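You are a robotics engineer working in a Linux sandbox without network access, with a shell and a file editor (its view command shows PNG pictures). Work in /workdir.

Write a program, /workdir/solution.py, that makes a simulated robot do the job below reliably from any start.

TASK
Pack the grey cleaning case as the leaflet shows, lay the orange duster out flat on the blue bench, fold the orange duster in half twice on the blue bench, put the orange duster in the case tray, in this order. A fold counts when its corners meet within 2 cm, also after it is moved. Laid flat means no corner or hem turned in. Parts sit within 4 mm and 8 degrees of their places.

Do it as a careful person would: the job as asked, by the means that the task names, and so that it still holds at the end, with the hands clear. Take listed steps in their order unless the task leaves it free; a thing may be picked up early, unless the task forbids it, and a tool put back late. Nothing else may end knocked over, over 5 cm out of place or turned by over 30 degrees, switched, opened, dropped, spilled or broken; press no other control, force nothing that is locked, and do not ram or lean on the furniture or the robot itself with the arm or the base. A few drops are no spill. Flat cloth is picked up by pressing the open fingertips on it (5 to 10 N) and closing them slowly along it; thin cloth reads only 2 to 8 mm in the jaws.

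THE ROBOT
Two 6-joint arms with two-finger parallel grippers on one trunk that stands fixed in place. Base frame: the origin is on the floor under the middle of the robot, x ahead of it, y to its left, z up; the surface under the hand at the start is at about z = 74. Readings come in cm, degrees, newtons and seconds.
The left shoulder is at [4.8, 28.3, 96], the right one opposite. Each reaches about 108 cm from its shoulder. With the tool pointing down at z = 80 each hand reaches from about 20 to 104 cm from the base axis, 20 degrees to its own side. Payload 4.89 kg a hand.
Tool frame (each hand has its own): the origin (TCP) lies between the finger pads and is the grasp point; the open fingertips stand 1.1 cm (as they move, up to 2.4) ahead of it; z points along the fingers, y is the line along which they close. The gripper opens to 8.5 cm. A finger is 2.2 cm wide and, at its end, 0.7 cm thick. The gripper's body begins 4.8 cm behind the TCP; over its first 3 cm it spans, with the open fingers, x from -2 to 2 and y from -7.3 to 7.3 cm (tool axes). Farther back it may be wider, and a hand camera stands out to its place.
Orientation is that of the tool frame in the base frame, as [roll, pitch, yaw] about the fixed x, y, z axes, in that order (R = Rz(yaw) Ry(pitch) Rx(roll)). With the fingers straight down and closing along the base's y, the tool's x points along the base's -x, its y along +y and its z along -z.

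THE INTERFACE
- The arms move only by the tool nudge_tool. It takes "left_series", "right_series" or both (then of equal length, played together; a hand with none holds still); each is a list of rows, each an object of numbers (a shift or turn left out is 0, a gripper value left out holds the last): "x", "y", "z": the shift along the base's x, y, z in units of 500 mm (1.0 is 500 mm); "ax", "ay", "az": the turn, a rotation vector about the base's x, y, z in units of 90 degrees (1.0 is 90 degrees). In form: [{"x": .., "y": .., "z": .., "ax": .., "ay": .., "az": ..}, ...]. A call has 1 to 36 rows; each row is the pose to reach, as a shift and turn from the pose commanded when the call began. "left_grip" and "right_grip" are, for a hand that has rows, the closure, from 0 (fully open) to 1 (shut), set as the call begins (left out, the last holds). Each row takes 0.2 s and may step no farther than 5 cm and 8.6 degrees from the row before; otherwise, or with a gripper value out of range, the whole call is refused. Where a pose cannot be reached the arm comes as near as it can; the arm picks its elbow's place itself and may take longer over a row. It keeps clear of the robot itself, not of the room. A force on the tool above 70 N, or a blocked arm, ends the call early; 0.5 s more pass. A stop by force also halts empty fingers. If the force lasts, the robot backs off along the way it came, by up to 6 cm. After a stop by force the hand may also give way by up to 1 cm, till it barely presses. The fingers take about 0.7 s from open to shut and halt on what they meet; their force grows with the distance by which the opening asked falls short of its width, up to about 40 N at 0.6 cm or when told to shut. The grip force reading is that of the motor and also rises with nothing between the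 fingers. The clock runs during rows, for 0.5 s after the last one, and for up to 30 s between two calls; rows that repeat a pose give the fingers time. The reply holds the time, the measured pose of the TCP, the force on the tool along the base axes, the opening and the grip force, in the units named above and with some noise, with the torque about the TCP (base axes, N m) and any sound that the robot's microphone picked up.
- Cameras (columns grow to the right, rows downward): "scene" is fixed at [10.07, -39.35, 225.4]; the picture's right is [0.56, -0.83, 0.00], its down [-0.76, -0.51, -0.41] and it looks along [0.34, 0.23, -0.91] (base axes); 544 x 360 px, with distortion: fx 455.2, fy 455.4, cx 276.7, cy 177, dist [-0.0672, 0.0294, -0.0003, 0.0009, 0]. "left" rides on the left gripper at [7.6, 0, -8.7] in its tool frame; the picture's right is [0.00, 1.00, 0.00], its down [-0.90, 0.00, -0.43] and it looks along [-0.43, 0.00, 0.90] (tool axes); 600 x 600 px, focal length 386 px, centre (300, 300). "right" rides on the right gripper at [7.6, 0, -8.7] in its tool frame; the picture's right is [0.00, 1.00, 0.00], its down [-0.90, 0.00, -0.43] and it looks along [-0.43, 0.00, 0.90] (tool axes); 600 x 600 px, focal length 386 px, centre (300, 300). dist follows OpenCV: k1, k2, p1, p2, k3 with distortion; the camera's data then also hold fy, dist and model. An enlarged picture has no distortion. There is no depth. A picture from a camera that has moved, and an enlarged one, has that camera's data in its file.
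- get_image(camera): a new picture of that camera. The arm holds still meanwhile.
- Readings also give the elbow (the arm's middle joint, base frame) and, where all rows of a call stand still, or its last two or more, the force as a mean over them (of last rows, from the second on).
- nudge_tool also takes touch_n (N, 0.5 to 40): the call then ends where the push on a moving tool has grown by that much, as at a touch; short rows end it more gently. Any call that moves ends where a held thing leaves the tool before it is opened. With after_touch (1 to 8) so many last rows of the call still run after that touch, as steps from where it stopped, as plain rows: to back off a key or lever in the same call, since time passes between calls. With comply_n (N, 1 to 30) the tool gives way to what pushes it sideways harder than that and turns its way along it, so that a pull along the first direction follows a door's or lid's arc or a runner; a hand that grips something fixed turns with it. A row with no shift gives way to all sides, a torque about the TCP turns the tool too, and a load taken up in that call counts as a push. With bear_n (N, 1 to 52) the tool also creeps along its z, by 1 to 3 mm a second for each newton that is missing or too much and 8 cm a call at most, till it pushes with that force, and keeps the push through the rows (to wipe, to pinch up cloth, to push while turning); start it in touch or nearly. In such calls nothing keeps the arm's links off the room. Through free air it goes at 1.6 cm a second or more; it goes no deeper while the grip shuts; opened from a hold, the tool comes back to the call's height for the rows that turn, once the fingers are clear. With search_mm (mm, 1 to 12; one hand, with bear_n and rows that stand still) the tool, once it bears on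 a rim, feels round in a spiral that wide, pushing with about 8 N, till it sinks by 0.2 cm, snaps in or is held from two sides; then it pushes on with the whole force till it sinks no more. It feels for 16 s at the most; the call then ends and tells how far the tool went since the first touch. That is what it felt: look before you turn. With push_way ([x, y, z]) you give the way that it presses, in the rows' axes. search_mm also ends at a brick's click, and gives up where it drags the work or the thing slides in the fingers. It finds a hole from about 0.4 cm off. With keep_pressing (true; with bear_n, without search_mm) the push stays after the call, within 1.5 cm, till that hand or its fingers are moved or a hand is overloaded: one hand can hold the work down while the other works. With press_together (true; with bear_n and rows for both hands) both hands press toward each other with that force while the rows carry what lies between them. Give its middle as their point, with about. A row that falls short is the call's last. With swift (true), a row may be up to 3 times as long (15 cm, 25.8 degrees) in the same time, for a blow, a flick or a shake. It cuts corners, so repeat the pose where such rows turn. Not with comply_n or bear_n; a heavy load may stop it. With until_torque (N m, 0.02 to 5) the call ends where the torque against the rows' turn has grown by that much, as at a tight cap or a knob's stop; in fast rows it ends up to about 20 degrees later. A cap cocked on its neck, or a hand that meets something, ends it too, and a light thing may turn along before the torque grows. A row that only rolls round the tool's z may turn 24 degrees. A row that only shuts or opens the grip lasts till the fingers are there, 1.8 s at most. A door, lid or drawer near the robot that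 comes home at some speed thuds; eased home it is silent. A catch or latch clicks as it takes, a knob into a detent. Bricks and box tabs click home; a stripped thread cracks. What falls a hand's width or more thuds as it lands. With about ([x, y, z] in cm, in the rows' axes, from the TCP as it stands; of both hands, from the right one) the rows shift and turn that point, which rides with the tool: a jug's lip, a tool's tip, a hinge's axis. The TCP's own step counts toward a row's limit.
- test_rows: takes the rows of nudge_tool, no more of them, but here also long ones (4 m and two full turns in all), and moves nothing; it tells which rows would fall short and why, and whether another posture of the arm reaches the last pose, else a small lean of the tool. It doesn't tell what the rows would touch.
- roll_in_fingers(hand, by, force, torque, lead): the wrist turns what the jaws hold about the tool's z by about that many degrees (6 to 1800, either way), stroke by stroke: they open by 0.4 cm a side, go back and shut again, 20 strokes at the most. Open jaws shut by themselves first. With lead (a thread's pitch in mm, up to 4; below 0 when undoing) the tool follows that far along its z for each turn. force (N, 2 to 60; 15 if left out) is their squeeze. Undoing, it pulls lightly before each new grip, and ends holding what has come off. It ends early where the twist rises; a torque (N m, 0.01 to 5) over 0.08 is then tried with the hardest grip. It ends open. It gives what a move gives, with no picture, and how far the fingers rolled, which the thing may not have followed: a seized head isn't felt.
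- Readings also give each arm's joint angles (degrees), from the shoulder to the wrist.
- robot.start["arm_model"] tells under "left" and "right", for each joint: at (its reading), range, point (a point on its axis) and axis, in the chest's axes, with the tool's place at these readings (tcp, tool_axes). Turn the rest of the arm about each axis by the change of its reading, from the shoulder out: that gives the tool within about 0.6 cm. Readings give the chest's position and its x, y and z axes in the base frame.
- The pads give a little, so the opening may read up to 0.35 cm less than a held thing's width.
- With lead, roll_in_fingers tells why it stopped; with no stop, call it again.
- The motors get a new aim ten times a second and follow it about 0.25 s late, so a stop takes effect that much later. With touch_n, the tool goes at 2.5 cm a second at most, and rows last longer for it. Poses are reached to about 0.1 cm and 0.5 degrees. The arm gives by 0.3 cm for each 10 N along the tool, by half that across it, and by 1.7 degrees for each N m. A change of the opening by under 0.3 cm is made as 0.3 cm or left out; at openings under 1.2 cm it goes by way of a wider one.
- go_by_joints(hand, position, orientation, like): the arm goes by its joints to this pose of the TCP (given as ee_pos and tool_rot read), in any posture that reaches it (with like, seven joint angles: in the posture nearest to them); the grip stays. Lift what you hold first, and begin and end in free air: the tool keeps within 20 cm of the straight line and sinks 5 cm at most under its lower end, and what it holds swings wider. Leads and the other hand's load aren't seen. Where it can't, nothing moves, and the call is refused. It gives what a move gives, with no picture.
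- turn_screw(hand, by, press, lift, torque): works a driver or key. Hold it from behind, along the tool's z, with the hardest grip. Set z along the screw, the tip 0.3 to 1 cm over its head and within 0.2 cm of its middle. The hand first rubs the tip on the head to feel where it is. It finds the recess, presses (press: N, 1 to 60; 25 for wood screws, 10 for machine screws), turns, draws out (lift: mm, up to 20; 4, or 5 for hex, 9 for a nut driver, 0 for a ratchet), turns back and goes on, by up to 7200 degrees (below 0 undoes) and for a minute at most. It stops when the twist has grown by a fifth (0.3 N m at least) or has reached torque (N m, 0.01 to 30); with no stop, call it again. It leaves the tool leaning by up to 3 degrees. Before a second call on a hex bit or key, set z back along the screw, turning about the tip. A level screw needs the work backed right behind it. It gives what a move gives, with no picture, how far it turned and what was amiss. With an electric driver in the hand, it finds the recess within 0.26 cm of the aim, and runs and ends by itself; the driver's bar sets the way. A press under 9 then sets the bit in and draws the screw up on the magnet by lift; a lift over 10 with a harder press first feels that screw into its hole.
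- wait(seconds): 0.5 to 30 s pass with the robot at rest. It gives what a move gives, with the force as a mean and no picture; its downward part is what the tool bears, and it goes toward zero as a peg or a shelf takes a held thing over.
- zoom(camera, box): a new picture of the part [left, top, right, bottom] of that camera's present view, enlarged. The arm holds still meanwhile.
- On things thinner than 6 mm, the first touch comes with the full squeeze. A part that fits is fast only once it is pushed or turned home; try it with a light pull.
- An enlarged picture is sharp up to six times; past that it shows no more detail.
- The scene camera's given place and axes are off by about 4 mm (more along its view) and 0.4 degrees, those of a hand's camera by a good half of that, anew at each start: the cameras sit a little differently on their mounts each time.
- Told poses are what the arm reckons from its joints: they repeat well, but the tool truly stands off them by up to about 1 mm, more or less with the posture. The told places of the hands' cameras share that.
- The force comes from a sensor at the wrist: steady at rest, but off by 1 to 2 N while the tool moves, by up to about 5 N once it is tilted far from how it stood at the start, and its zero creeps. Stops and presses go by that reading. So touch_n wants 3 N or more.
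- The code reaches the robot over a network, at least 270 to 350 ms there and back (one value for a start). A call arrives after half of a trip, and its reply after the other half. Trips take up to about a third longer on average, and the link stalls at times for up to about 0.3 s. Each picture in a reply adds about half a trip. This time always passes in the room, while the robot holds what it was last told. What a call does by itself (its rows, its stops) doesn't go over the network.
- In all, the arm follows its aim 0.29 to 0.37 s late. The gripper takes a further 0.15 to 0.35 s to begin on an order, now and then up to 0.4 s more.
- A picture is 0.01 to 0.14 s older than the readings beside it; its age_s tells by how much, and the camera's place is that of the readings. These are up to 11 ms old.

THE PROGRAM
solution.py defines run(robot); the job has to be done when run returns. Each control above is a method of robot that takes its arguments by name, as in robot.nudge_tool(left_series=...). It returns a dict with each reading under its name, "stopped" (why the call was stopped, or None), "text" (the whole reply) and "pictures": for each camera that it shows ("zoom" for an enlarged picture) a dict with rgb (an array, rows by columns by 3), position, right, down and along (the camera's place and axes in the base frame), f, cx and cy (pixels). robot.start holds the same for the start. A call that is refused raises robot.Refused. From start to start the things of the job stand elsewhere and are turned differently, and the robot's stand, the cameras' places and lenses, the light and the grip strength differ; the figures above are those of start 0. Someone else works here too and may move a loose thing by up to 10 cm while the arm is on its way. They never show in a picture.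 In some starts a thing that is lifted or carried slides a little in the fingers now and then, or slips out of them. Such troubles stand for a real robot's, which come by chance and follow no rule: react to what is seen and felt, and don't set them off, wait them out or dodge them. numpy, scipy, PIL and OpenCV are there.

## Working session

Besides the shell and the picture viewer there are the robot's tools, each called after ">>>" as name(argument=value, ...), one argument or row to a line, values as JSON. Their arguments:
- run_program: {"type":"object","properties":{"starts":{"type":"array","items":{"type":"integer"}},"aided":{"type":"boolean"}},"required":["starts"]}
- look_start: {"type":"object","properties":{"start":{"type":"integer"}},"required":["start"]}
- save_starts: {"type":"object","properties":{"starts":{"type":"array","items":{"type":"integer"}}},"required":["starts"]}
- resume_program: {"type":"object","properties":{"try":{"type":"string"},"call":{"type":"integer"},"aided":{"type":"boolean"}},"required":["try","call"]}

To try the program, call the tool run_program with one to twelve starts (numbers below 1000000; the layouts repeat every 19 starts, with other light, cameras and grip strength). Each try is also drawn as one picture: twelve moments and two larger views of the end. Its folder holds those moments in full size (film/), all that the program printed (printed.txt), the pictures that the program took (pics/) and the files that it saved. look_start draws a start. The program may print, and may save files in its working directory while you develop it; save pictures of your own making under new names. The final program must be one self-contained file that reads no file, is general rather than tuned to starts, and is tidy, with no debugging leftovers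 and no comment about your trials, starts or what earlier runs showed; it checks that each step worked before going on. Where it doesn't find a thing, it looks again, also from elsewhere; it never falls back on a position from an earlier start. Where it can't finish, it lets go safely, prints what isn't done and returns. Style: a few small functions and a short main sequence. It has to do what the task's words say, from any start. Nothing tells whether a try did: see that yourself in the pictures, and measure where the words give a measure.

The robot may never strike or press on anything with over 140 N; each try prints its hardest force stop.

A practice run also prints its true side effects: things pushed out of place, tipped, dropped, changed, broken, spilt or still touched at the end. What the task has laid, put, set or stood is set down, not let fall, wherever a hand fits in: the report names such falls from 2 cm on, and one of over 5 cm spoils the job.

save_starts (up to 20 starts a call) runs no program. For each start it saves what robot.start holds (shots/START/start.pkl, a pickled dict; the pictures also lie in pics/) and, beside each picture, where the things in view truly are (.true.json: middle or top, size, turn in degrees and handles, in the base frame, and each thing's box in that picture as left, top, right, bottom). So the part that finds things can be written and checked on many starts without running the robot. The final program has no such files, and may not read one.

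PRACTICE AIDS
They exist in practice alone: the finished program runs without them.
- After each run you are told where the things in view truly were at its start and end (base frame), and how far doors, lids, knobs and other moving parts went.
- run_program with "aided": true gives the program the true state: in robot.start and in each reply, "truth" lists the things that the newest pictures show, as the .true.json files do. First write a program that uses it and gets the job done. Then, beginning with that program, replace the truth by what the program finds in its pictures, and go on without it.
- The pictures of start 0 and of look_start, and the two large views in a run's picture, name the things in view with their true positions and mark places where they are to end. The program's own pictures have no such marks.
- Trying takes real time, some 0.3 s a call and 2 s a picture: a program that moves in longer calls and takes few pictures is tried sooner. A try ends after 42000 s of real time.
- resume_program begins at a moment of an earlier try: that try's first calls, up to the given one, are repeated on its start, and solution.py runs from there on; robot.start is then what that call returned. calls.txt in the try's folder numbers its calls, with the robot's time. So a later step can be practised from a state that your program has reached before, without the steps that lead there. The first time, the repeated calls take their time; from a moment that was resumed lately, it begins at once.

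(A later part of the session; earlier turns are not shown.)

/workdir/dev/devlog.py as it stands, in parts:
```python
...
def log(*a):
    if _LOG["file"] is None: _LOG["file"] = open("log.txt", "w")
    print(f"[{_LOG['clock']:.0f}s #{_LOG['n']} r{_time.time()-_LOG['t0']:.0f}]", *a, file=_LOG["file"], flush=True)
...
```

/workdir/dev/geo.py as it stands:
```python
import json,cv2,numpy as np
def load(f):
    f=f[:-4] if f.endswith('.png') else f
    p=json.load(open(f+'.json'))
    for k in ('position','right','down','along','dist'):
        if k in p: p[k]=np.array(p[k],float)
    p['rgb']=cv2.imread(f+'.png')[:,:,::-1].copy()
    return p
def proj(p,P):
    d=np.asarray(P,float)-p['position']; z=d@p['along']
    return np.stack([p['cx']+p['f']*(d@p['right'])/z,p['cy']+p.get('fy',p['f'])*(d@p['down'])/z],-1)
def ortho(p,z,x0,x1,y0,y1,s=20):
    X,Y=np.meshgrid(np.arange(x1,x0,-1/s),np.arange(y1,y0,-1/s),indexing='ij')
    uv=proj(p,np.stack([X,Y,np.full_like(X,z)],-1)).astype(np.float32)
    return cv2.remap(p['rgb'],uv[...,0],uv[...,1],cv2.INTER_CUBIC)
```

```bash
cd /workdir/dev; cat p3_cloth.py
```

```text
# ---------------------------------------------------------------- seeing the duster

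DUSTER_SIDE = 29.1
# outline: points 0.25 cm apart; frame: the smallest rectangle around it; corners: its points nearest the frame's. All anticlockwise.
Duster = namedtuple("Duster", "outline centre area frame corners")
# A corner of the outline, the direction into the cloth from it, and its angle.
Tip = namedtuple("Tip", "point inward angle index")
# Where the duster is worked on: the middle of the clear bench that both hands reach, and the bench's edge before it.
Site = namedtuple("Site", "case middle edge")


def trace(view, z):
    """The duster as it shows on the level z, and whether all of it is in view; None if it does not show."""
    vivid = (view.colours == ORANGE) & (view.warm + 3 * view.green > 1.05)
    mask = largest(cv2.morphologyEx(vivid.astype(np.uint8), cv2.MORPH_OPEN, np.ones((3, 3))))
    if mask.sum() < 1500:
        return None, False
    contour = max(cv2.findContours(mask.astype(np.uint8), cv2.RETR_EXTERNAL, cv2.CHAIN_APPROX_NONE)[0], key=len)
    points = gaussian_filter1d(view.on_level(contour[:, 0], z), 1.0, axis=0, mode="wrap")
    area = cv2.contourArea(points[:, :2].astype(np.float32), oriented=True)
    points = points[::int(np.sign(area))]
    along = np.cumsum(norm(points - np.roll(points, 1, axis=0)))
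    outline = np.stack([np.interp(np.arange(0, along[-1], 0.25), along, column) for column in points.T], axis=1)
    middle_xy, size, yaw = cv2.minAreaRect(outline[:, :2].astype(np.float32))
    frame = at(middle_xy, z) + turn("z", yaw).apply(np.array([[1, 1, 0], [-1, 1, 0], [-1, -1, 0], [1, -1, 0]]) * at(size, 0) / 2)
    corners = np.array([outline[np.argmax(outline @ heading(yaw + 45 + 90 * k))] for k in range(4)])
    hidden = np.pad(view.colours == UNSEEN, 1, constant_values=True).astype(np.uint8)
    whole = not (cv2.dilate(hidden, np.ones((7, 7)))[1:-1, 1:-1] & mask).any()
    return Duster(outline, at(middle_xy, z), abs(area), frame, corners), whole


def look_down(rig, case, spot, height):
    """A picture of the bench around the spot, taken by the right hand if it reaches."""
    poses = {hand: (at(spot + [-0.11 * height, 0.1 * height * SIDE[hand], 0], BENCH_Z + height), tool()) for hand in HANDS}
    hand = "right" if reaches("right", *poses["right"]) else "left"
    rig.move({hand: [poses[hand]], OTHER[hand]: [parked(OTHER[hand], case)]}, gaps=dict.fromkeys(HANDS, OPEN), settle=1)
    return rig.look(hand)


def find_site(rig, case):
    """Measure the bench's front edge beside the case."""
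    withdraw(rig)
    y = max(case[1] + 47, 10)
    plan = Plan((10, y - 25), (80, y + 15), 0.1)
    for back in (3, 13):
        colours = plan.colours([look_down(rig, case, at([case[0] - back, y - 8], BENCH_Z), 47)], BENCH_Z)[0]
        first = int(np.median(np.argmax(plan.opened(colours == BENCH, 1.5), axis=0)))
        if first > 10 and np.mean(colours[first - 10] != UNSEEN) > 0.5:
            edge = at([plan.cells[first, 0, 0], y], BENCH_Z)
            log("edge", edge)
            return Site(case, edge + [18.5, 0, 0], edge)
    raise Failed("the bench's edge is not in sight")


def see_duster(rig, case, spot, height=47, level=BENCH_Z):
    """Look for the duster at the spot, then all over the bench."""
    withdraw(rig)
    for spot in [spot] + [at(case[:2] + offset, BENCH_Z) for offset in ((0, 45), (10, 70), (-3, 5), (20, 40))]:
        for _ in range(3):
            duster, whole = trace(look_down(rig, case, spot, height), level + 0.2)
            if duster is None or whole:
                break
            spot, height = duster.centre, 47
        if duster and duster.outline[:, 0].max() > case[0] - 16:
            log("duster", round(duster.area), "sides", np.round(sides(duster), 1), np.round(norm(duster.corners[:2] - duster.corners[2:]), 1), brief_truth())
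            return duster
    raise Failed("the duster is not in sight on the bench")


def sides(duster):
    return norm(np.roll(duster.corners, -1, axis=0) - duster.corners)


def tips(duster):
    """The outline's corners."""
    ahead, behind = (np.roll(duster.outline, shift, axis=0) - duster.outline for shift in (-14, 14))
    angles = np.degrees(np.arctan2(np.cross(ahead, behind)[:, 2], np.sum(ahead * behind, axis=1))) % 360
    sharpest = (angles == -maximum_filter(-angles, 21, mode="wrap")) & (angles < 140)
    return [Tip(duster.outline[i], unit(ahead[i] + behind[i]), angles[i], i) for i in np.flatnonzero(sharpest)]


def frame_sides(duster):
    return norm(duster.frame - np.roll(duster.frame, 1, axis=0))


def lacks(duster):
    """How far the outline stays from each of the frame's corners."""
    return np.array([norm(duster.outline - corner).min() for corner in duster.frame])


def share(duster):
    """How much of the duster's area shows."""
    return duster.area / DUSTER_SIDE ** 2


def lies_flat(duster, lack):
    """Whether the outline is the whole square, but for this much at a corner."""
    return frame_sides(duster).min() > DUSTER_SIDE - 0.9 and share(duster) > 0.93 and lacks(duster).max() < lack


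# ---------------------------------------------------------------- handling the duster

PINCH_GAP = 4.0
PINCH_FORCE = 8.0
SLIDING_FORCE = 5.0
# How far from the cloth's edge it is pinched.
FLAP = 4.0
DICE = np.random.default_rng(1)
# Seconds on the robot's clock after which the job is given up.
TIME_LIMIT = 8000.0


def tips_at(hand, point, rotation, gap=0.0):
    """The tool pose that has the fingertips at the point, leaning outward if that is needed to reach it."""
    axis = unit(np.cross(point - [6, 42 * SIDE[hand], 0], UP))
    for lean in range(0, 41, 5):
        leaning = Rotation.from_rotvec(lean * axis, degrees=True) * rotation
        position = point - leaning.apply([0, 0, tip_length(gap)])
        if reaches(hand, position, leaning):
            return position, leaning
    return point - rotation.apply([0, 0, tip_length(gap)]), rotation


def closing_along(direction, prefer):
    """The yaw, nearest the preferred one, at which the fingers close along this direction."""
    return prefer + wrap(bearing(direction) - 90 - prefer, 180)


def fingertips(rig, hand):
    return rig.position(hand) + rig.rotation(hand).apply([0, 0, tip_length(rig.gap(hand))])


def holds_cloth(rig, hand):
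    return 0.04 < rig.gap(hand) < 3


def press(rig, hands, force):
    """Bear down with the fingertips, from just above the cloth, until each hand feels most of this force."""
    free = {hand: min(rig.state[f"{hand}_force"][2], 2) for hand in hands}
    for _ in range(6):
        rig.play({hand: [rig.pose(hand)] * 4 for hand in hands}, bear_n=force)
        if all(rig.state[f"{hand}_force"][2] - free[hand] > force - 2.8 for hand in hands):
            return


def clamp(rig, hands):
    """Fingers that have halted on soft cloth without squeezing it are shut once more."""
    weak = [hand for hand in hands if rig.state[f"{hand}_gripper_force"] < 15]
    if weak:
        rig.grip({hand: rig.gap(hand) + 0.35 for hand in weak})
        rig.grip(dict.fromkeys(weak, 0))
    return weak


def reach_down(rig, case, grips, gap):
    """Bring each hand's fingertips to just above its (spot, rotation); returns their poses there."""
    centre = np.mean([spot for spot, _ in grips.values()], axis=0)
    routes = {hand: [tips_at(hand, spot + 16 * UP + 5 * unit(spot - centre), rotation, gap),
                     *(tips_at(hand, spot + height * UP, rotation, gap) for height in (8, 1))]
              for hand, (spot, rotation) in grips.items()}
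    if rig.move({hand: routes.get(hand, [parked(hand, case)] * 3) for hand in HANDS}, gaps=dict.fromkeys(grips, gap), settle=1):
        raise Failed("the hands do not get to the duster")
    return {hand: route[-1] for hand, route in routes.items()}


def pinch(rig, case, grips, gap=PINCH_GAP, layers=1):
    """Press each hand's open fingertips on the cloth at its (spot, rotation) and close them on a ridge of it."""
    above = reach_down(rig, case, grips, gap)
    empty = list(grips)
    for wider in (1, 1.5, None):
        press(rig, empty, PINCH_FORCE)
        rig.grip(dict.fromkeys(empty, 0), rows=3, bear_n=PINCH_FORCE)
        weak = clamp(rig, empty)
        log("pinched", {h: (np.round(grips[h][0][:2], 1).tolist(), rig.gap(h), rig.state[h + "_gripper_force"], h in weak) for h in empty})
        empty = [hand for hand in empty if rig.gap(hand) < 0.135 * layers]
        if not empty:
            return
        if wider:
            rig.move({hand: [above[hand]] for hand in empty}, gaps=dict.fromkeys(empty, gap + wider), settle=4)
    raise Failed("the fingers did not pick up the duster")


def carry_cloth(rig, routes, **options):
    """Take the fingertips through these (point, rotation), and check that they still hold the cloth."""
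    stopped = rig.move({hand: [tips_at(hand, *step) for step in route] for hand, route in routes.items()}, **options)
    if not all(holds_cloth(rig, hand) for hand in routes) or stopped and "touch_n" not in options:
        raise Failed("the duster slipped out of the fingers")


def tilted(rotation, toward, degrees):
    """The tool's rotation with its fingers swung toward this level direction."""
    return Rotation.from_rotvec(degrees * np.cross(toward, UP), degrees=True) * rotation


class Hem:
    """An edge of the duster that both hands have just pinched; `line` is the bearing from the right hand to the left."""

    def __init__(self, rig):
        left, right = (fingertips(rig, hand) for hand in HANDS)
        self.rig, self.middle, self.width, self.line = rig, (left + right) / 2, norm(left - right), bearing(left - right)
        self.line = 90 + wrap(self.line - 90)
        self.rotations = {hand: turn("z", -self.line) * rig.rotation(hand) for hand in HANDS}

    def carry(self, points, lines=None, tilts=0, **options):
        """Take the edge's middle through these points; `tilts` point the fingers toward the robot."""
        steps = list(zip(points, *(np.broadcast_to(values, len(points)) for values in (self.line if lines is None else lines, tilts))))
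        carry_cloth(self.rig, {hand: [(point + SIDE[hand] * self.width / 2 * heading(line),
                                       tilted(turn("z", line) * rotation, heading(line + 90), tilt)) for point, line, tilt in steps]
                               for hand, rotation in self.rotations.items()}, **options)
        self.middle, self.line = steps[-1][:2]

    def lift(self, top):
        """Lift the edge to this point, turning it square to the robot on the way."""
        shares = np.linspace(0.2, 1, 5)
        self.carry(self.middle + np.outer(shares, top - self.middle) + np.outer(1 - shares, 6 * UP),
                   np.linspace(self.line, 90, len(shares)))

    def draw_taut(self):
        """Part the hands until the edge pulls at them, and leave it a little slack from then on."""
        self.width = DUSTER_SIDE - 1
        self.carry([self.middle], touch_n=3)
        self.width = norm(fingertips(self.rig, "left") - fingertips(self.rig, "right")) - 0.4
        log("taut", round(self.width + 0.4, 1), [(self.rig.gap(h), self.rig.state[h + "_force"][1]) for h in HANDS], corner_span())


def let_go(rig, hands, gap=PINCH_GAP):
    rig.grip(dict.fromkeys(hands, gap), rows=2)
    rig.move({hand: [(rig.position(hand) + 10 * UP, rig.rotation(hand))] for hand in hands})


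def put_cloth_down(rig, site):
    """After a failed step: bring what the hands still hold over the bench, lower it, let go and part the hands."""
    holding = [hand for hand in HANDS if holds_cloth(rig, hand)]
    if any(rig.position(hand)[2] > BENCH_Z + 4 for hand in holding):
        start = np.mean([fingertips(rig, hand) for hand in holding], axis=0)
        route = (at(start, max(start[2], BENCH_Z + 18)), site.middle + [8, 0, 18], site.middle + [8, 0, 2])
        rig.move({hand: [(rig.position(hand) + point - start, rig.rotation(hand)) for point in route] if hand in holding
                  else [(rig.position(hand) + [0, 8 * SIDE[hand], 20], rig.rotation(hand)), *[parked(hand, site.case)] * 2]
                  for hand in HANDS})
    rig.grip(dict.fromkeys(HANDS, PINCH_GAP), rows=2)
    if rig.position("left")[1] < rig.position("right")[1] + 15:
        rig.move({hand: [(rig.position(hand) + [0, 10 * SIDE[hand], 2], rig.rotation(hand))] for hand in HANDS})
    withdraw(rig)


def lay_route(end, way, hang, drag):
    """Fingertip points that sweep a cloth hanging this far onto the bench and draw it along the way to the end."""
    steps = ((hang + drag + 3, hang + 2), (hang + drag - 2, hang - 3), (0, FLAP - 1.2), (0, 0.7))
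    return [end - way * back + UP * height for back, height in steps]


def draw_out(rig, site, duster, whim):
    """Hang the duster from one of its tips and lay it out along the bench; `whim` varies the choice of the tip."""
    options = [(norm(tip.point - duster.centre) - 0.08 * max(tip.angle, 90) + 2 * SIDE[hand] * tip.inward[1]
                + whim * DICE.normal(), hand, tip)
               for tip, hand in product(tips(duster), HANDS) if reaches(hand, tip.point + 6 * UP, tool())
               and (hand == "right" or not over_case(site.case, tip.point))]
    if not options:
        raise Failed("the duster is out of reach")
    _, hand, tip = max(options, key=lambda option: option[0])
    way, spot = heading(-90 * SIDE[hand]), tip.point + FLAP * tip.inward
    if over_case(site.case, spot):
        spot = in_case(site.case, [TRAY_MIDDLE - 2, 0, TRAY_FLOOR + 0.5])
    log("draw", whim, hand, np.round(tip.point, 1))
    change = wrap(bearing(way) - bearing(tip.inward), 180)
    yaw = closing_along(tip.inward, -change / 2)
    pinch(rig, site.case, {hand: (spot, tool(yaw))})
    route = lay_route(site.middle + 15 * way, way, 36, 10)
    route = [((spot + duster.centre) / 2 + 22 * UP, tool(yaw))] + [(point, tool(yaw + change)) for point in route]
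    carry_cloth(rig, {hand: route})
    let_go(rig, [hand])


def hem_merit(duster, first, second, held):
    """How much the outline from one tip on to another looks like a whole hem, other than the one last `held`."""
    between = np.roll(duster.outline, -first.index, axis=0)[:(second.index - first.index) % len(duster.outline)]
    chord = second.point - first.point
    bulge = abs(np.cross(unit(chord), between - first.point)[:, 2]).mean()
    span, again = norm(chord) - DUSTER_SIDE, outward(first.point, second.point) @ held
    shortness, sameness = np.interp(share(duster), (0.7, 0.9), (0.5, 2)), np.interp(again, (-1, 0.5, 0.8), (-1.5, 0.7, 5))
    return -max(-shortness * span, 3 * (span - 0.8)) - bulge - sameness - 0.08 * (abs(first.angle - 90) + abs(second.angle - 90))


def likeliest_hem(duster, held, whim):
    """The two tips, anticlockwise, that most look like the ends of a hem; or None."""
    options = [(hem_merit(duster, first, second, held) + whim * DICE.normal(), first.point, second.point)
               for first, second in permutations(tips(duster), 2) if norm(first.point - second.point) > 19]
    merit, *ends = max(options, key=lambda option: option[0], default=[-99])
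    log("hem", round(merit, 1), whim, np.round(ends, 1).tolist())
    return ends if merit > -6 - 10 * share(duster) else None


def outward(first, second):
    """The direction out of the cloth from its edge between two points, taken anticlockwise."""
    return unit(np.cross(second - first, UP))


def facing_grips(left, right, inset, lean=0):
    """Pinches for both hands on the line between two points, closing across it; the cameras face out if they can."""
    grips = {}
    for hand, end, other in (("left", left, right), ("right", right, left)):
        spot, yaw = end + inset * unit(other - end), bearing(other - end)
        usable = reaches(hand, *tips_at(hand, spot, tool(yaw, lean)))
        grips[hand] = spot, tool(yaw, lean) if usable else tool(yaw + 180, -lean)
    return grips


def spread(rig, site, duster, ends, way):
    """Hang the duster from a hem, draw it taut and lay it out this way.

    Laid toward the robot and past the bench's edge, the held flap falls open when it is let go.
    """
    past_edge = share(duster) > 0.7 and way[0] < 0
    left, right = (end - FLAP * outward(*ends) for end in ends[::-int(np.sign(way[0]))])
    pinch(rig, site.case, facing_grips(left, right, 2.3))
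    hem = Hem(rig)
    hem.width = min(hem.width, DUSTER_SIDE - 6)
    end = -0.5 if past_edge else 30 if way[0] > 0 else 10
    route = lay_route(site.edge + [end, 0, 0], way, DUSTER_SIDE - 1 - FLAP, 8 if past_edge else 3)
    hem.lift(route[0])
    hem.draw_taut()
    hem.carry(route[1:], speed=18)
    let_go(rig, HANDS, 5)


def draw_in(rig, site, duster):
    """Press on the far corners and draw the duster back from the bench's edge."""
    corners = duster.corners[np.argsort(-duster.corners[:, 0])[:2]]
    spots = [corner + 4.5 * unit(duster.centre - corner) for corner in corners]
    if abs(spots[0][1] - spots[1][1]) > 14 and spots[1][0] > site.edge[0] + 3:
        spots = dict(zip(HANDS, sorted(spots, key=lambda spot: -spot[1])))
    else:
        spots = {nearer_hand(spots[0]): spots[0]}
    rig.move({hand: [tips_at(hand, spots[hand] + height * UP, tool(-45 * SIDE[hand])) if hand in spots else parked(hand, site.case)
                     for height in (14, 1)] for hand in HANDS}, gaps=dict.fromkeys(spots, 0), settle=1)
    press(rig, spots, 5)
    distance = np.clip(site.edge[0] + DUSTER_SIDE + 4 - corners[1, 0], 4, 14)
    rig.move({hand: [(rig.position(hand) + [distance, 0, 0], rig.rotation(hand))] for hand in spots}, speed=8, bear_n=5)


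def smooth(rig, corners, centre, arch):
    """Stroke a corner outward with each hand, press it flat, and arch it between the fingers to take out its curl."""
    gap, inward = 3.2, {hand: unit(centre - corner) for hand, corner in zip(HANDS, corners)}
    for steps, speed in ((((5.6, 9), (8, 2)), 22), (((8, 0.95), (5.6, 0.65), (2.6, 0.65)), 6)):
        rig.move({hand: [tips_at(hand, at(corner + inset * way, BENCH_Z + height), tool(closing_along(way, -90 * SIDE[hand])), gap)
                         for inset, height in steps] for (hand, way), corner in zip(inward.items(), corners)},
                 speed=speed, gaps=dict.fromkeys(HANDS, gap))
    press(rig, HANDS, 6)
    rig.grip(dict.fromkeys(HANDS, gap - arch), rows=3, bear_n=6)
    rig.play({hand: [(rig.position(hand) - arch / 2 * way, rig.rotation(hand))] * 3 for hand, way in inward.items()},
             dict.fromkeys(HANDS, gap), bear_n=6)
    rig.move({hand: [(rig.position(hand) + 8 * UP, rig.rotation(hand))] for hand in HANDS})


def corner_pairs(duster):
    """The near and the far pair of the frame's corners, each from left to right."""
    left, right = (half[np.argsort(half[:, 0])] for half in np.split(duster.frame[np.argsort(-duster.frame[:, 1])], 2))
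    return np.stack([left, right], axis=1)


def lay_flat(rig, site, spot):
    """Spread the duster until it lies flat; returns it. Steps that gain nothing make the next choice more varied."""
    held, best, idle, draws, smoothed = np.zeros(3), 0, 0, 0, False
    while rig.state["clock"] < TIME_LIMIT:
        duster, spot = see_duster(rig, site.case, spot), site.middle
        if share(duster) > 0.88: log("SQ", smoothed, round(share(duster), 3), frame_sides(duster)[:2].round(1), lacks(duster).round(1), duster.frame[:, :2].round(1).tolist(), corners_all())
        if smoothed and lies_flat(duster, 1.25):
            return duster
        smoothed = not smoothed and lies_flat(duster, 3.2)
        try:
            if duster.outline[:, 0].min() < site.edge[0] + 0.3:
                smoothed = False
                draw_in(rig, site, duster)
            elif smoothed:
                log("smooth")
                for corners, arch in zip(corner_pairs(duster), (1.1, 1.6)):
                    smooth(rig, corners, duster.centre, arch)
            else:
                best, idle = (share(duster), 0) if share(duster) > best + 0.04 else (best, idle + 1)
                patience = np.interp(share(duster), (0.33, 0.34, 0.8), (-1, 2, 6))
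                if idle <= patience and (ends := likeliest_hem(duster, held, 0.7 * idle)):
                    held, way = outward(*ends), heading(0 if outward(*ends)[0] > 0 else 180)
                    spread(rig, site, duster, ends, way)
                    held = way
                else:
                    held, best, draws = np.zeros(3), 0, draws + 1
                    draw_out(rig, site, duster, 3 * (draws > 2))
        except Failed as failure:
            log("FAILED:", failure)
            put_cloth_down(rig, site)
    raise Failed("the duster is not laid flat, folded and stowed in time")
```

```bash
cd /workdir/dev; cat p4_fold.py p5_main.py; echo ------; cat devlog.py wrap.py v.py
```

```text
# ---------------------------------------------------------------- folding

# The frames of the duster folded once and twice.
STRIP, SQUARE = (14.7, 29.9), (14.9, 15.1)
# How far the strip's end and the square's loose corners are slid out over the bench's edge, to be taken there.
END_OVERHANG, CORNER_OVERHANG = 2.15, 3.0


def is_folded(duster, size):
    """Whether the outline is a full rectangle of this size, as it is when the corners meet."""
    return abs(np.sort(frame_sides(duster)[:2]) - size).max() < 0.8 and lacks(duster).max() < 1.6


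def side_middles(duster, toward):
    """The middles of the side that lies farthest this way and of the opposite one."""
    middles = (duster.corners + np.roll(duster.corners, -1, axis=0)) / 2
    return np.roll(middles, -np.argmax(middles @ toward), axis=0)[::2]


def fold_once(rig, site, duster):
    """Lift the duster by its middle line and lay its hanging halves back over the bench's edge."""
    pinch(rig, site.case, facing_grips(*side_middles(duster, heading(90)), 1.8))
    hem, edge, hang = Hem(rig), at([site.edge[0], site.case[1] + 40], BENCH_Z), (DUSTER_SIDE - PINCH_GAP) / 2
    hem.carry([at(hem.middle, BENCH_Z + 16)], speed=14)
    hem.draw_taut()
    hem.carry([edge + [-4, 0, 16]], 90, speed=14, settle=4)
    log("out", corners_all())
    hem.carry([edge + [-4, 0, hang - 2.2]], speed=8, settle=2)
    log("hang", [rig.gap(h) for h in HANDS], corners_all())
    arc = [edge + (hang - 2.2) * turn("y", -angle).apply(heading(0)) for angle in (80, 55, 35, 18)]
    hem.carry(arc + [edge + [hang + 1.5, 0, 1]], tilts=[10, 22, 33, 40, 40], speed=10, settle=1)
    rig.grip(dict.fromkeys(HANDS, 2.5), rows=2)
    return see_duster(rig, site.case, edge + [9, 0, 0], 38)


def turn_strip(rig, site, duster):
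    """Press on the duster and turn it lengthwise, with one end out over the bench's edge."""
    for _ in range(3):
        left, right = side_middles(duster, heading(45))
        aside = 4 * unit(np.cross(UP, left - right))
        reach_down(rig, site.case, facing_grips(left + aside, right - aside, 5.5), 2.5)
        press(rig, HANDS, SLIDING_FORCE)
        hem = Hem(rig)
        end = at([site.edge[0] + norm(left - right) / 2 - END_OVERHANG, max(site.case[1] + 36, 0)], hem.middle[2])
        lines = hem.line - bearing(left - right) * np.array([0, 0.25, 0.5, 0.75, 1, 1])
        hem.carry([end + [4.5, 0, 0]] * 5 + [end], lines, speed=8, bear_n=SLIDING_FORCE)
        duster = see_duster(rig, site.case, end, 38)
        beyond = site.edge[0] - corner_pairs(duster)[0, :, 0]
        log("beyond", beyond.round(1))
        if abs(beyond - END_OVERHANG).max() < 1:
            return duster
    raise Failed("the duster's end is not over the bench's edge")


def take_overhang(rig, site, grips, inward, advance):
    """Take what overhangs the bench's edge by its faces, lifting it with the lower finger; returns the fingers' tilt.

    Each hand's grip is (a point of the overhang, the upright tool's rotation).
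    """
    tilt = 15 + 0.55 * site.edge[0]
    closing = turn("z", bearing(inward)).apply(turn("y", -tilt).apply(heading(0)))

    def move(steps, gap, **options):
        routes = {hand: [parked(hand, site.case)] * len(steps) for hand in HANDS}
        for hand, (point, upright) in grips.items():
            rotation = tilted(upright, inward, tilt)
            rim = at(point, BENCH_Z) + (site.edge[0] - point[0]) * inward
            position = rim + gap / 2 * closing - rotation.apply([0, 0, tip_length(gap)])
            routes[hand] = [(position - back * inward + height * UP, rotation) for back, height in steps]
        if rig.move(routes, **options):
            raise Failed("the hands do not get to the duster's edge")

    low = 1.1 - OPEN * closing[2]
    move([(1, 14), (4, 4), (3.6, 0), (2, low)], OPEN, settle=1)
    lift = [(0.6, low), (0.6, -2.2), (0.85, -0.6), (0.4, 0.4)] + [(-0.1, 0.8), (-0.7, 0.9)] * advance
    move(lift, OPEN, speed=4)
    for gap in np.linspace(OPEN, 0, 8)[1:]:
        move(lift[-1:], gap, gaps=dict.fromkeys(grips, gap))
    clamp(rig, grips)
    log("clamped", [(rig.gap(hand), rig.state[hand + "_gripper_force"]) for hand in grips], corners_all())
    return tilt


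def fold_again(rig, site, duster):
    """Take the overhanging end near its corners and lay it on the other end."""
    near, far = corner_pairs(duster)
    span = np.mean(far - near, axis=0)
    inward = unit(span)
    across = np.cross(UP, inward)
    grips = {hand: (corner - inset * SIDE[hand] * across, tool(bearing(inward) - 90 * SIDE[hand], 13))
             for hand, corner, inset in zip(HANDS, near, (3.2, 1.5))}
    tilt = take_overhang(rig, site, grips, inward, False)
    hem = Hem(rig)
    start = at(hem.middle, BENCH_Z)
    end = start + span - 2 * ((start - near.mean(axis=0)) @ inward) * inward
    tilt = next((more for more in tilt + np.arange(40, 0, -5) if all(
        reaches(hand, end + 6 * SIDE[hand] * across - rotation.apply([0, 0, tip_length(0)]), rotation)
        for hand in HANDS for rotation in [tilted(rig.rotation(hand), -inward, more)])), tilt)
    log("back", round(tilt), corners_all())
    arch = ((0.1, 4), (0.3, 9.5), (0.5, 12), (0.7, 9.5), (0.9, 4))
    hem.carry([start + part * (end - start) + height * UP for part, height in arch],
              tilts=tilt * np.array([0.1, 0.3, 0.5, 0.8, 1]), speed=12)
    log("above", corners_all())
    hem.carry([end + 0.9 * UP], tilts=tilt, speed=6, settle=1)
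    log("down", np.round(end, 1), np.round(far, 1).tolist())
    rig.grip(dict.fromkeys(HANDS, 2.0), rows=2)
    return see_duster(rig, site.case, end - 6 * inward, 28)


def corner_height(rig, duster):
    """How high the folded duster's loose corners stand, from their shift between a steep and a slanting view."""
    way, sights = heading(45), []
    corner = at(duster.frame[np.argmax(duster.frame @ way)], BENCH_Z)
    for back, height, tilt in ((9, 17, 10), (20, 11, 32)):
        rig.go("right", *((corner - back * way + level * UP, tool(45, tilt)) for level in (21, height)), settle=1)
        view = rig.look_at("right", [corner + UP], 70)
        points = view.ground(BENCH_Z)[view.warm > 0.5] - corner
        reach = np.max(points[(abs(np.cross(way, points)[:, 2]) < 2.5) & (norm(points) < 9)] @ way, initial=-9)
        sights.append((reach, (reach - (view.position - corner) @ way) / (view.position[2] - BENCH_Z)))
    withdraw(rig)
    shift, slant = np.diff(sights, axis=0)[0]
    log("corner height", round(shift / slant, 2))
    return shift / slant


def slide_to_edge(rig, site, duster):
    """Press on the folded duster and turn its loose corners out over the bench's edge."""
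    for toward in (45, 180, 180):
        out = duster.frame[np.argmax(duster.frame @ heading(toward))] - duster.centre
        change = wrap(180 - bearing(out))
        yaw = closing_along(out, -change / 2)
        reach_down(rig, site.case, {"right": (duster.centre, tool(yaw))}, 7)
        press(rig, ["right"], SLIDING_FORCE)
        end = np.array([site.edge[0] + norm(out) - CORNER_OVERHANG, *rig.position("right")[1:]])
        rig.go("right", *((end + [back, 0, 0], tool(yaw + change)) for back in (4, 0)), speed=8, bear_n=SLIDING_FORCE)
        duster = see_duster(rig, site.case, end, 30)
        log("beyond", round(site.edge[0] - duster.frame[:, 0].min(), 1))
        if abs(site.edge[0] - duster.frame[:, 0].min() - CORNER_OVERHANG) < 0.8:
            return duster
    raise Failed("the duster's corners are not over the bench's edge")


def stow(rig, site, duster):
    """Take the folded duster by its loose corners and lay it along the tray's diagonal."""
    case = locate_case(rig, [])
    log("case now", case, site.case.round(1))
    overhang = duster.outline[duster.outline[:, 0] < site.edge[0]].mean(axis=0)
    tilt = take_overhang(rig, site, {"right": (overhang, tool(90))}, heading(0), True)
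    if rig.gap("right") + rig.state["right_gripper_force"] / 250 < 0.46:
        raise Failed("the fingers do not hold all four layers")
    start, way, upright = fingertips(rig, "right"), heading(case[2] + 135), tool(case[2] + 45)
    end = in_case(case, [TRAY_MIDDLE - 5.3, 6.5, TRAY_FLOOR])
    route = [(start + [4, 0, 10], tilted(tool(90), heading(0), tilt / 2)), (start + [11, 0, 23], tool(90)),
             *((end - back * way + height * UP, upright) for back, height in ((10, 23), (20, 23), (20, 18.5)))]
    carry_cloth(rig, {"right": route}, speed=14, settle=2)
    log("hanging", rig.gap("right"), corners_all())
    descent = ((16.5, 15.5, 12), (11, 12, 21), (5.5, 6.5, 30), (2.5, 2, 30), (0, 1.2, 30))
    route = [(end - back * way + height * UP, tilted(upright, -way, lean)) for back, height, lean in descent]
    carry_cloth(rig, {"right": route}, speed=10, settle=1)
    rig.grip({"right": 2.0}, rows=2)
    duster = see_duster(rig, case, in_case(case, [TRAY_MIDDLE, 0, TRAY_FLOOR]), 28, TRAY_FLOOR)
    if not over_case(case, duster.outline, TRAY_SIZE, TRAY_MIDDLE).all():
        raise Failed("the duster does not lie within the tray")
    return duster


# ---------------------------------------------------------------- the job

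def fold_and_stow(rig, site, duster):
    """Fold the flat duster twice and put it in the tray, checking its outline after each step."""
    for step, size in ((fold_once, STRIP), (turn_strip, STRIP), (fold_again, SQUARE), (slide_to_edge, SQUARE), (stow, SQUARE)):
        duster = step(rig, site, duster)
        if not is_folded(duster, size):
            raise Failed("the duster's corners do not meet")
        if step is fold_again and rig.state["clock"] < TIME_LIMIT / 2 and corner_height(rig, duster) > 1.4:
            raise Failed("the duster's corners stand apart")


def put_duster_away(rig, case):
    """Lay the duster flat, fold it and stow it; after a failed step, begin again by laying it flat."""
    site, spot = find_site(rig, case), at(case[:2] + [11, 63], BENCH_Z)
    while True:
        duster, spot = lay_flat(rig, site, spot), site.middle
        try:
            return fold_and_stow(rig, site, duster)
        except Failed as failure:
            log("FAILED:", failure)
            put_cloth_down(rig, site)


def run(robot):
    rig = Rig(robot)
    try:
        put_duster_away(rig, pack(rig))
        print("Done: the case is packed and the folded duster lies in its tray.")
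    except Failed as failure:
        print(f"Not done: {failure}.")
    rig.grip({hand: min(rig.gap(hand) + 1.5, OPEN) for hand in HANDS}, rows=2)
    withdraw(rig)
------

# ---- development only
import time as _time, json as _json
np.set_printoptions(suppress=True, linewidth=200)
_LOG = {"robot": None, "clock": 0, "truth": {}, "t0": _time.time(), "n": 0, "file": None}
def log(*a):
    if _LOG["file"] is None: _LOG["file"] = open("log.txt", "w")
    print(f"[{_LOG['clock']:.0f}s #{_LOG['n']} r{_time.time()-_LOG['t0']:.0f}]", *a, file=_LOG["file"], flush=True)
def truth(name): return _LOG["truth"].get(name)
class Spy:
    def __init__(s, robot):
        s._r = robot; s.start = robot.start; s.Refused = robot.Refused; s._note(robot.start)
    def _note(s, r):
        _LOG["clock"] = r.get("clock", _LOG["clock"])
        for t in r.get("truth", []): _LOG["truth"][t["name"]] = t
        if r.get("truth"):
            with open("truth.jsonl", "a") as f: f.write(_json.dumps([_LOG["n"], r["truth"]]) + "\n")
        if r.get("stopped") and "as much as was asked" not in r["stopped"]: log("STOP", r["stopped"].split(";")[0][:200])
        if "text" in r and _LOG["n"]:
            with open("texts.txt", "a") as f: f.write(f"#{_LOG['n']} " + r["text"] + "\n")
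        return r
    def __getattr__(s, name):
        f = getattr(s._r, name)
        def call(**kw):
            _LOG["n"] += 1
            return s._note(f(**kw))
        return call

def cloth_truth():
    t = truth("orange duster")
    if t:
        c = np.array(t["own_corners"])
        log("  true", c.tolist(), "open", t["lies_open"], "top", t["top_z"], "sides", np.round(norm(c - np.roll(c, 1, 0)), 1), np.round(norm(c[:2] - c[2:]), 1))
        return c

def resumed(robot, mount=None):
    spy = Spy(robot)
    start = dict(robot.start)
    start["pictures"] = {h: spy.get_image(camera=h)["pictures"][h] for h in HANDS}
    spy.start = start
    rig = Rig(spy)
    if mount is not None: rig.mount["right"] = np.array(mount)
    return rig

def fold_truth(way):
    """true corner mismatches as (along way, across, up)"""
    t = truth("orange duster")
    if not t: return
    c = np.array(t["own_corners"]); R = np.array([way, np.cross(UP, way), UP])
    pairs = [(i, j) for i in range(4) for j in range(i) if norm(c[i] - c[j]) < 8]
    log("  MISS", [(np.round(R @ (c[i] - c[j]) * np.sign(c[i][2] - c[j][2] + 1e-6), 1).tolist(), round(float(norm(c[i] - c[j])), 1)) for i, j in pairs], "top", t["top_z"])

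def brief_truth():
    t = truth("orange duster")
    return t and ("open", t["lies_open"], "z", [round(c[2] - 74, 1) for c in t["own_corners"]], round(t["top_z"] - 74, 1))

def corner_span():
    t = truth("orange duster")
    if not t: return
    c = np.array(t["own_corners"]); c = c[np.argsort(-c[:, 2])]
    return round(float(norm(c[0] - c[1])), 1)

def corners_from(point):
    t = truth("orange duster")
    return t and [np.round(c - point, 1).tolist() for c in np.array(t["own_corners"]) if norm(c - point) < 14]

def corners_all():
    t = truth("orange duster")
    return t and np.round(np.array(t["own_corners"]) - [0, 0, 74], 1).tolist()

_CYCLE = [0]
def record(rig, stage, duster, size=None):
    if stage != "flat": rig.look_at("right", duster.corners, 20)
    t = truth("orange duster")
    flag = "" if size is None or is_folded(duster, size) else "!"
    if not t:
        return log("REC", _CYCLE[0], stage, "-" + flag, frame_sides(duster)[:2].round(1), lacks(duster).round(1))
    c = np.array(t["own_corners"])
    pairs = [(i, j) for i in range(4) for j in range(i) if norm(c[i] - c[j]) < 9]
    row = dict(cycle=_CYCLE[0], stage=stage, call=_LOG["n"], opt={}, corners=c.tolist(), top=t["top_z"], sides=sides(duster).round(1).tolist(), area=round(duster.area),
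               seen=duster.corners[:, :2].round(2).tolist(), miss=round(max([float(norm(c[i] - c[j])) for i, j in pairs] + [0]), 1), pairs=len(pairs))
    with open("cycles.jsonl", "a") as f: f.write(_json.dumps(row) + "\n")
    log("REC", _CYCLE[0], stage, str(row["miss"]) + flag, row["pairs"], corners_all(), frame_sides(duster)[:2].round(1), lacks(duster).round(1))
    if stage in ("two", "tray") and SLANT:
        yaw = 45 if stage == "two" else 90
        corner = duster.frame[np.argmax(duster.frame @ heading(45 if stage == "two" else 135))]
        for back, height, tilt in ((9, 17, 10), (20, 11, 32)):
            rig.go("right", (at(corner - back * heading(yaw), 95), tool(yaw, tilt)), (at(corner - back * heading(yaw), BENCH_Z + height), tool(yaw, tilt)), settle=1)
            rig.look_at("right", [corner + UP], 70); log("slant", stage, yaw, corner.round(2).tolist())
        withdraw(rig)

def _wrap(name, stage, size):
    f = globals()[name]
    def g(rig, site, x):
        if stage == "flat": _CYCLE[0] += 1; log("VARIANT", {})
        duster = f(rig, site, x); record(rig, stage, duster, size); return duster
    globals()[name] = g
for _a in (("lay_flat", "flat", None), ("fold_once", "one", STRIP), ("turn_strip", "turned", STRIP), ("fold_again", "two", SQUARE), ("slide_to_edge", "slid", SQUARE), ("stow", "tray", SQUARE)): _wrap(*_a)
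_pack, _run = pack, run
def pack(rig):
    case = _pack(rig); log("PACKED", case.round(2), rig.mount["right"].round(3).tolist()); return case
def run(robot): _run(Spy(robot)); log("END")
SLANT = False
```

>>> look_start(
  start=92,
)

```text
clock: 0.0
left_ee_pos: [45.79, 38.14, 99.17]
left_tool_rot: [179.9, 0.1, -180.0]
left_force: [0.0, 0.0, 0.0]
left_wrist_torque: [0.0, 0.0, 0.0]
left_finger_gap: 8.51
left_gripper_force: 0.1
left_joint angles: [-14.0, -12.1, 0.0, 123.3, 111.3, 90.0, -14.0]
left_elbow: [-2.51, 39.2, 137.59]
right_ee_pos: [54.91, -11.45, 107.65]
right_tool_rot: [179.9, 0.1, 180.0]
right_force: [0.0, 0.0, 0.0]
right_wrist_torque: [0.0, 0.0, 0.0]
right_finger_gap: 8.51
right_gripper_force: 0.0
right_joint angles: [18.5, 9.9, 0.0, 89.0, 99.0, 90.0, 18.6]
right_elbow: [12.7, -39.0, 137.89]
chest position: [-0.01, 0.01, 96.0]
chest axes: [[1.0, 0.0, 0.0], [0.0, 1.0, 0.0], [0.0, 0.0, 1.0]]
pictures: runs/079_start92/pics/000_scene.png, runs/079_start92/pics/000_right.png, runs/079_start92/pics/000_left.png
```

```bash
cd /workdir; cat dev/offline.py; cat /tmp/pc.py 2>/dev/null || cat dev/helpers/pc.py; ls /tmp/*.py | head -50; ls dev/helpers; ls runs/078_start92 runs/078_start92/pics | head -30
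```

```text
import json,pickle,glob,time,re,sys,os
def build(*names):
    g={"log":lambda *a:print(*a) if os.environ.get("V") else None,"cloth_truth":lambda:None,"truth":lambda n:None}
    for n in names: exec(compile(open('/workdir/dev/'+n).read(),n,'exec'),g)
    return g
globals().update(build(*[n for n in ('p0_core.py','p1_see.py','p2_pack.py','p3_cloth.py','p4_fold.py') if os.path.exists('/workdir/dev/'+n)]))
from geo import load
PAL=np.array([(0,0,0),(200,160,120),(0,0,255),(0,200,0),(0,230,230),(255,255,255),(255,0,0),(80,80,80),(20,70,140),(0,140,255),(150,150,150)],np.uint8)
class Fake:
    def __init__(s,start): s.start=start
def view_of(path,gap=8.5,tint=None,mount=None,cam=None):
    p=load(path)
    d=os.path.dirname(path)
    ax=np.array([p['right'],p['down'],p['along']])
    T=np.array([[0,1,0],[-0.902,0,-0.431],[-0.431,0,0.902]])
    R=Rotation.from_matrix(ax.T@T); pos=p['position']-R.apply([7.6,0,-8.7])
    cam=cam or ('left' if 'left' in os.path.basename(path) else 'right')
    rig=Rig.__new__(Rig); rig.state={'h_ee_pos':pos,'h_tool_rot':R.as_euler('xyz',degrees=True),'h_finger_gap':gap}
    if tint is None: tint=bench_tint(load(d+f'/000_{cam}')['rgb'] if os.path.exists(d+f'/000_{cam}.json') else p['rgb'])
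    return View(p,tint,np.zeros(6) if mount is None else mount,rig.hulls('h'))
import sys; sys.path.insert(0,'/tmp'); import cp,json
run=sys.argv[1]; a,b=int(sys.argv[2]),int(sys.argv[3]); name=sys.argv[4] if len(sys.argv)>4 else None
for n,p,t in cp.views(run):
    if a<=n<=b:
        info=[ (x['name'][:6],x.get('centre'),x.get('turn') or x.get('turned_deg')) for x in t or [] if name and (name in x['name'] or 'grey' in x['name'])]
        print(n,p.split('/')[-1],info)
/tmp/blk.py
/tmp/col.py
/tmp/cp.py
/tmp/curl.py
/tmp/cy.py
/tmp/cz.py
/tmp/dn.py
/tmp/ft.py
/tmp/fz.py
/tmp/gf.py
/tmp/mock.py
/tmp/mv.py
/tmp/off.py
/tmp/oh.py
/tmp/ov.py
/tmp/p.py
/tmp/pc.py
/tmp/prof.py
/tmp/rch.py
/tmp/rd.py
/tmp/recpics.py
/tmp/seat.py
/tmp/seq.py
/tmp/sl.py
/tmp/sm.py
/tmp/t1.py
/tmp/t2.py
/tmp/t3.py
/tmp/t4.py
/tmp/t5.py
/tmp/t6.py
/tmp/t7.py
/tmp/t8.py
/tmp/t9.py
/tmp/table.py
/tmp/undef.py
/tmp/wall.py
/tmp/wb.py
cl.sh
col.py
cp.py
curl.py
cy.py
cz.py
dn.py
fl.sh
ft.py
gf.py
lg.sh
off.py
p.py
pics.sh
prof.py
rch.py
rd.py
recpics.py
res.sh
seq.py
sl.py
t1.py
t2.py
t3.py
t4.py
t5.py
t6.py
t7.py
t8.py
t9.py
table.py
undef.py
wall.py
wb.py
runs/078_start92:
calls.txt
film
film.png
log.txt
pics
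printed.txt
solution.py
texts.txt
truth.jsonl

runs/078_start92/pics:
000_left.json
000_left.png
000_right.json
000_right.png
000_scene.json
000_scene.png
002_right.json
002_right.png
005_zoom.json
005_zoom.png
007_zoom.json
007_zoom.png
010_zoom.json
010_zoom.png
012_zoom.json
012_zoom.png
016_left.json
016_left.png
```

```bash
cd /workdir; python3 - <<'E'
import glob,re,numpy as np
rows=[]
for f in sorted(glob.glob('runs/07[0-8]_start*/log.txt')):
    for l in open(f):
        m=re.search(r'case now \[(.*?)\] \[(.*?)\]',l)
        if m:
            a,b=(np.array(x.split(),float) for x in m.groups())
            rows.append((np.hypot(*(a-b)[:2]),abs(a[2]-b[2]),f))
rows.sort(reverse=True)
print(len(rows)); print([(round(a,2),round(b,1),f[5:16]) for a,b,f in rows[:12]]); print(sorted([round(b,1) for a,b,f in rows])[::-1][:12])
E
grep -n "FAILED\|find \|grasp\|STOP" runs/078_start92/log.txt | sed -n 30,90p | cut -c1-170
```

```text
39
[(np.float64(8.14), np.float64(7.7), '078_start95'), (np.float64(0.67), np.float64(0.4), '077_start87'), (np.float64(0.63), np.float64(2.1), '073_start58'), (np.float64(0.58), np.float64(1.7), '073_start61'), (np.float64(0.54), np.float64(1.6), '077_start86'), (np.float64(0.45), np.float64(0.1), '073_start68'), (np.float64(0.45), np.float64(0.1), '073_start68'), (np.float64(0.45), np.float64(0.0), '073_start63'), (np.float64(0.41), np.float64(0.1), '077_start82'), (np.float64(0.41), np.float64(0.1), '077_start85'), (np.float64(0.4), np.float64(0.3), '073_start66'), (np.float64(0.4), np.float64(0.3), '073_start66')]
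[np.float64(7.7), np.float64(2.1), np.float64(1.8), np.float64(1.7), np.float64(1.6), np.float64(0.8), np.float64(0.8), np.float64(0.8), np.float64(0.4), np.float64(0.4), np.float64(0.3), np.float64(0.3)]
45:[156s #70 r153] find case [  0.85  53.6  -29.     0.  ]
46:[156s #70 r153] find polish jar 0.65 [54.3 -4.9 76.8  0.   0.   1. ]
47:[156s #70 r153] find dusting brush 0.69 [37.3 22.9 74.8 -0.1 -1.   0. ]
48:[156s #70 r153] find spirit bottle 0.58 [54.6 20.7 78.1  0.   0.   1. ]
49:[156s #70 r154] find dial oil vial 0.55 [48.4 11.1 77.9  0.   0.   1. ]
50:[156s #70 r154] grasp right (90, 0)
53:[174s #76 r166] STOP stopped in row 5 (right hand): the held thing left the tool
54:[174s #76 r166] FAILED: the polish jar did not get where it was carried 8.51 0.0
55:[180s #80 r173] find case [  0.87  53.6  -29.     0.  ]
56:[180s #80 r174] find polish jar 0.71 [54.6 -7.  76.8  0.   0.   1. ]
57:[180s #80 r174] find dusting brush 0.29 [37.2 23.7 74.8 -0.1 -1.   0. ]
58:[180s #80 r174] find spirit bottle 0.74 [54.7 20.6 78.1  0.   0.   1. ]
59:[180s #80 r175] find dial oil vial 0.48 [ 63.3 -27.2  74.8   0.9  -0.3   0. ]
60:[192s #85 r184] find polish jar 0.80 [54.7 -6.7 76.6  0.   0.   1. ]
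61:[192s #85 r184] grasp right (90, 0)
67:[228s #102 r220] find case [  0.84  53.6  -29.     0.  ]
68:[228s #102 r221] find dusting brush 0.70 [37.3 22.9 74.8 -0.1 -1.   0. ]
69:[228s #102 r221] find spirit bottle 0.59 [54.6 20.5 78.1  0.   0.   1. ]
70:[228s #102 r221] find dial oil vial 0.55 [48.4 11.2 77.9  0.   0.   1. ]
71:[228s #102 r221] grasp left (-93.00000000000001, 2.5)
75:[272s #117 r263] STOP stopped in row 4 (right hand): the held thing left the tool
76:[272s #117 r263] FAILED: the dusting brush did not get where it was carried 3.2 0.0
77:[278s #121 r269] find case [  0.83  53.6  -29.     0.  ]
78:[278s #121 r270] find dusting brush 0.43 [ 61.2 -22.1  74.8   0.7  -0.7   0. ]
79:[278s #121 r270] find spirit bottle 0.54 [54.6 20.5 78.1  0.   0.   1. ]
80:[278s #121 r270] find dial oil vial 0.56 [48.4 11.2 77.9  0.   0.   1. ]
81:[288s #126 r279] find dusting brush 0.53 [ 59.  -21.3  77.9   0.    1.    0. ]
82:[288s #126 r279] grasp left None
83:[302s #133 r290] find case [  0.83  53.6  -29.     0.  ]
84:[302s #133 r291] find dusting brush 0.39 [ 61.5 -23.1  74.8   0.8  -0.6   0. ]
85:[302s #133 r291] find spirit bottle 0.55 [54.6 20.6 78.1  0.   0.   1. ]
86:[302s #133 r291] find dial oil vial 0.55 [48.4 11.2 77.9  0.   0.   1. ]
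87:[307s #136 r296] find case [  0.84  53.6  -29.     0.  ]
88:[307s #136 r298] find dusting brush 0.48 [ 60.1 -33.8  74.8  -0.   -1.    0. ]
89:[307s #136 r298] find spirit bottle 0.61 [54.6 20.6 78.1  0.   0.   1. ]
90:[307s #136 r300] find dial oil vial 0.59 [ 58.9 -23.4  74.8   0.4   0.9   0. ]
91:[320s #141 r309] find dusting brush 0.00 None
92:[320s #141 r309] grasp left None
93:[333s #148 r323] find case [  0.82  53.6  -29.     0.  ]
94:[333s #148 r323] find dusting brush 0.42 [ 61.2 -22.2  74.8   0.7  -0.7   0. ]
95:[333s #148 r323] find spirit bottle 0.56 [54.6 20.6 78.1  0.   0.   1. ]
96:[333s #148 r323] find dial oil vial 0.55 [48.4 11.2 77.9  0.   0.   1. ]
97:[338s #151 r328] find case [  0.84  53.6  -29.     0.  ]
98:[338s #151 r330] find dusting brush 0.49 [ 60.2 -32.7  74.8  -0.   -1.    0. ]
99:[338s #151 r330] find spirit bottle 0.62 [54.6 20.6 78.1  0.   0.   1. ]
100:[338s #151 r332] find dial oil vial 0.53 [48.4 11.1 77.9  0.   0.   1. ]
101:[351s #156 r342] find dusting brush 0.51 [ 58.4 -21.7  78.2   0.    1.   -0. ]
102:[351s #156 r342] grasp left None
103:[364s #163 r353] find case [  0.81  53.6  -29.     0.  ]
104:[364s #163 r354] find dusting brush 0.53 [ 59.9 -21.9  74.8  -0.    1.    0. ]
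105:[364s #163 r354] find spirit bottle 0.57 [54.6 20.7 78.1  0.   0.   1. ]
106:[364s #163 r354] find dial oil vial 0.56 [48.4 11.1 77.9  0.   0.   1. ]
107:[374s #168 r362] find dusting brush 0.52 [ 58.9 -21.4  77.9   0.    1.    0. ]
108:[374s #168 r362] grasp left None
109:[388s #175 r374] find case [  0.82  53.6  -29.     0.  ]
110:[388s #175 r375] find dusting brush 0.52 [ 60.  -21.9  74.8   0.    1.    0. ]
111:[388s #175 r375] find spirit bottle 0.57 [54.6 20.7 78.1  0.   0.   1. ]
112:[388s #175 r375] find dial oil vial 0.55 [48.4 11.2 77.9  0.   0.   1. ]
113:[398s #180 r383] find dusting brush 0.52 [ 58.9 -21.4  77.9   0.    1.    0. ]
114:[398s #180 r383] grasp left None
115:[411s #187 r395] find case [  0.82  53.6  -29.     0.  ]
```

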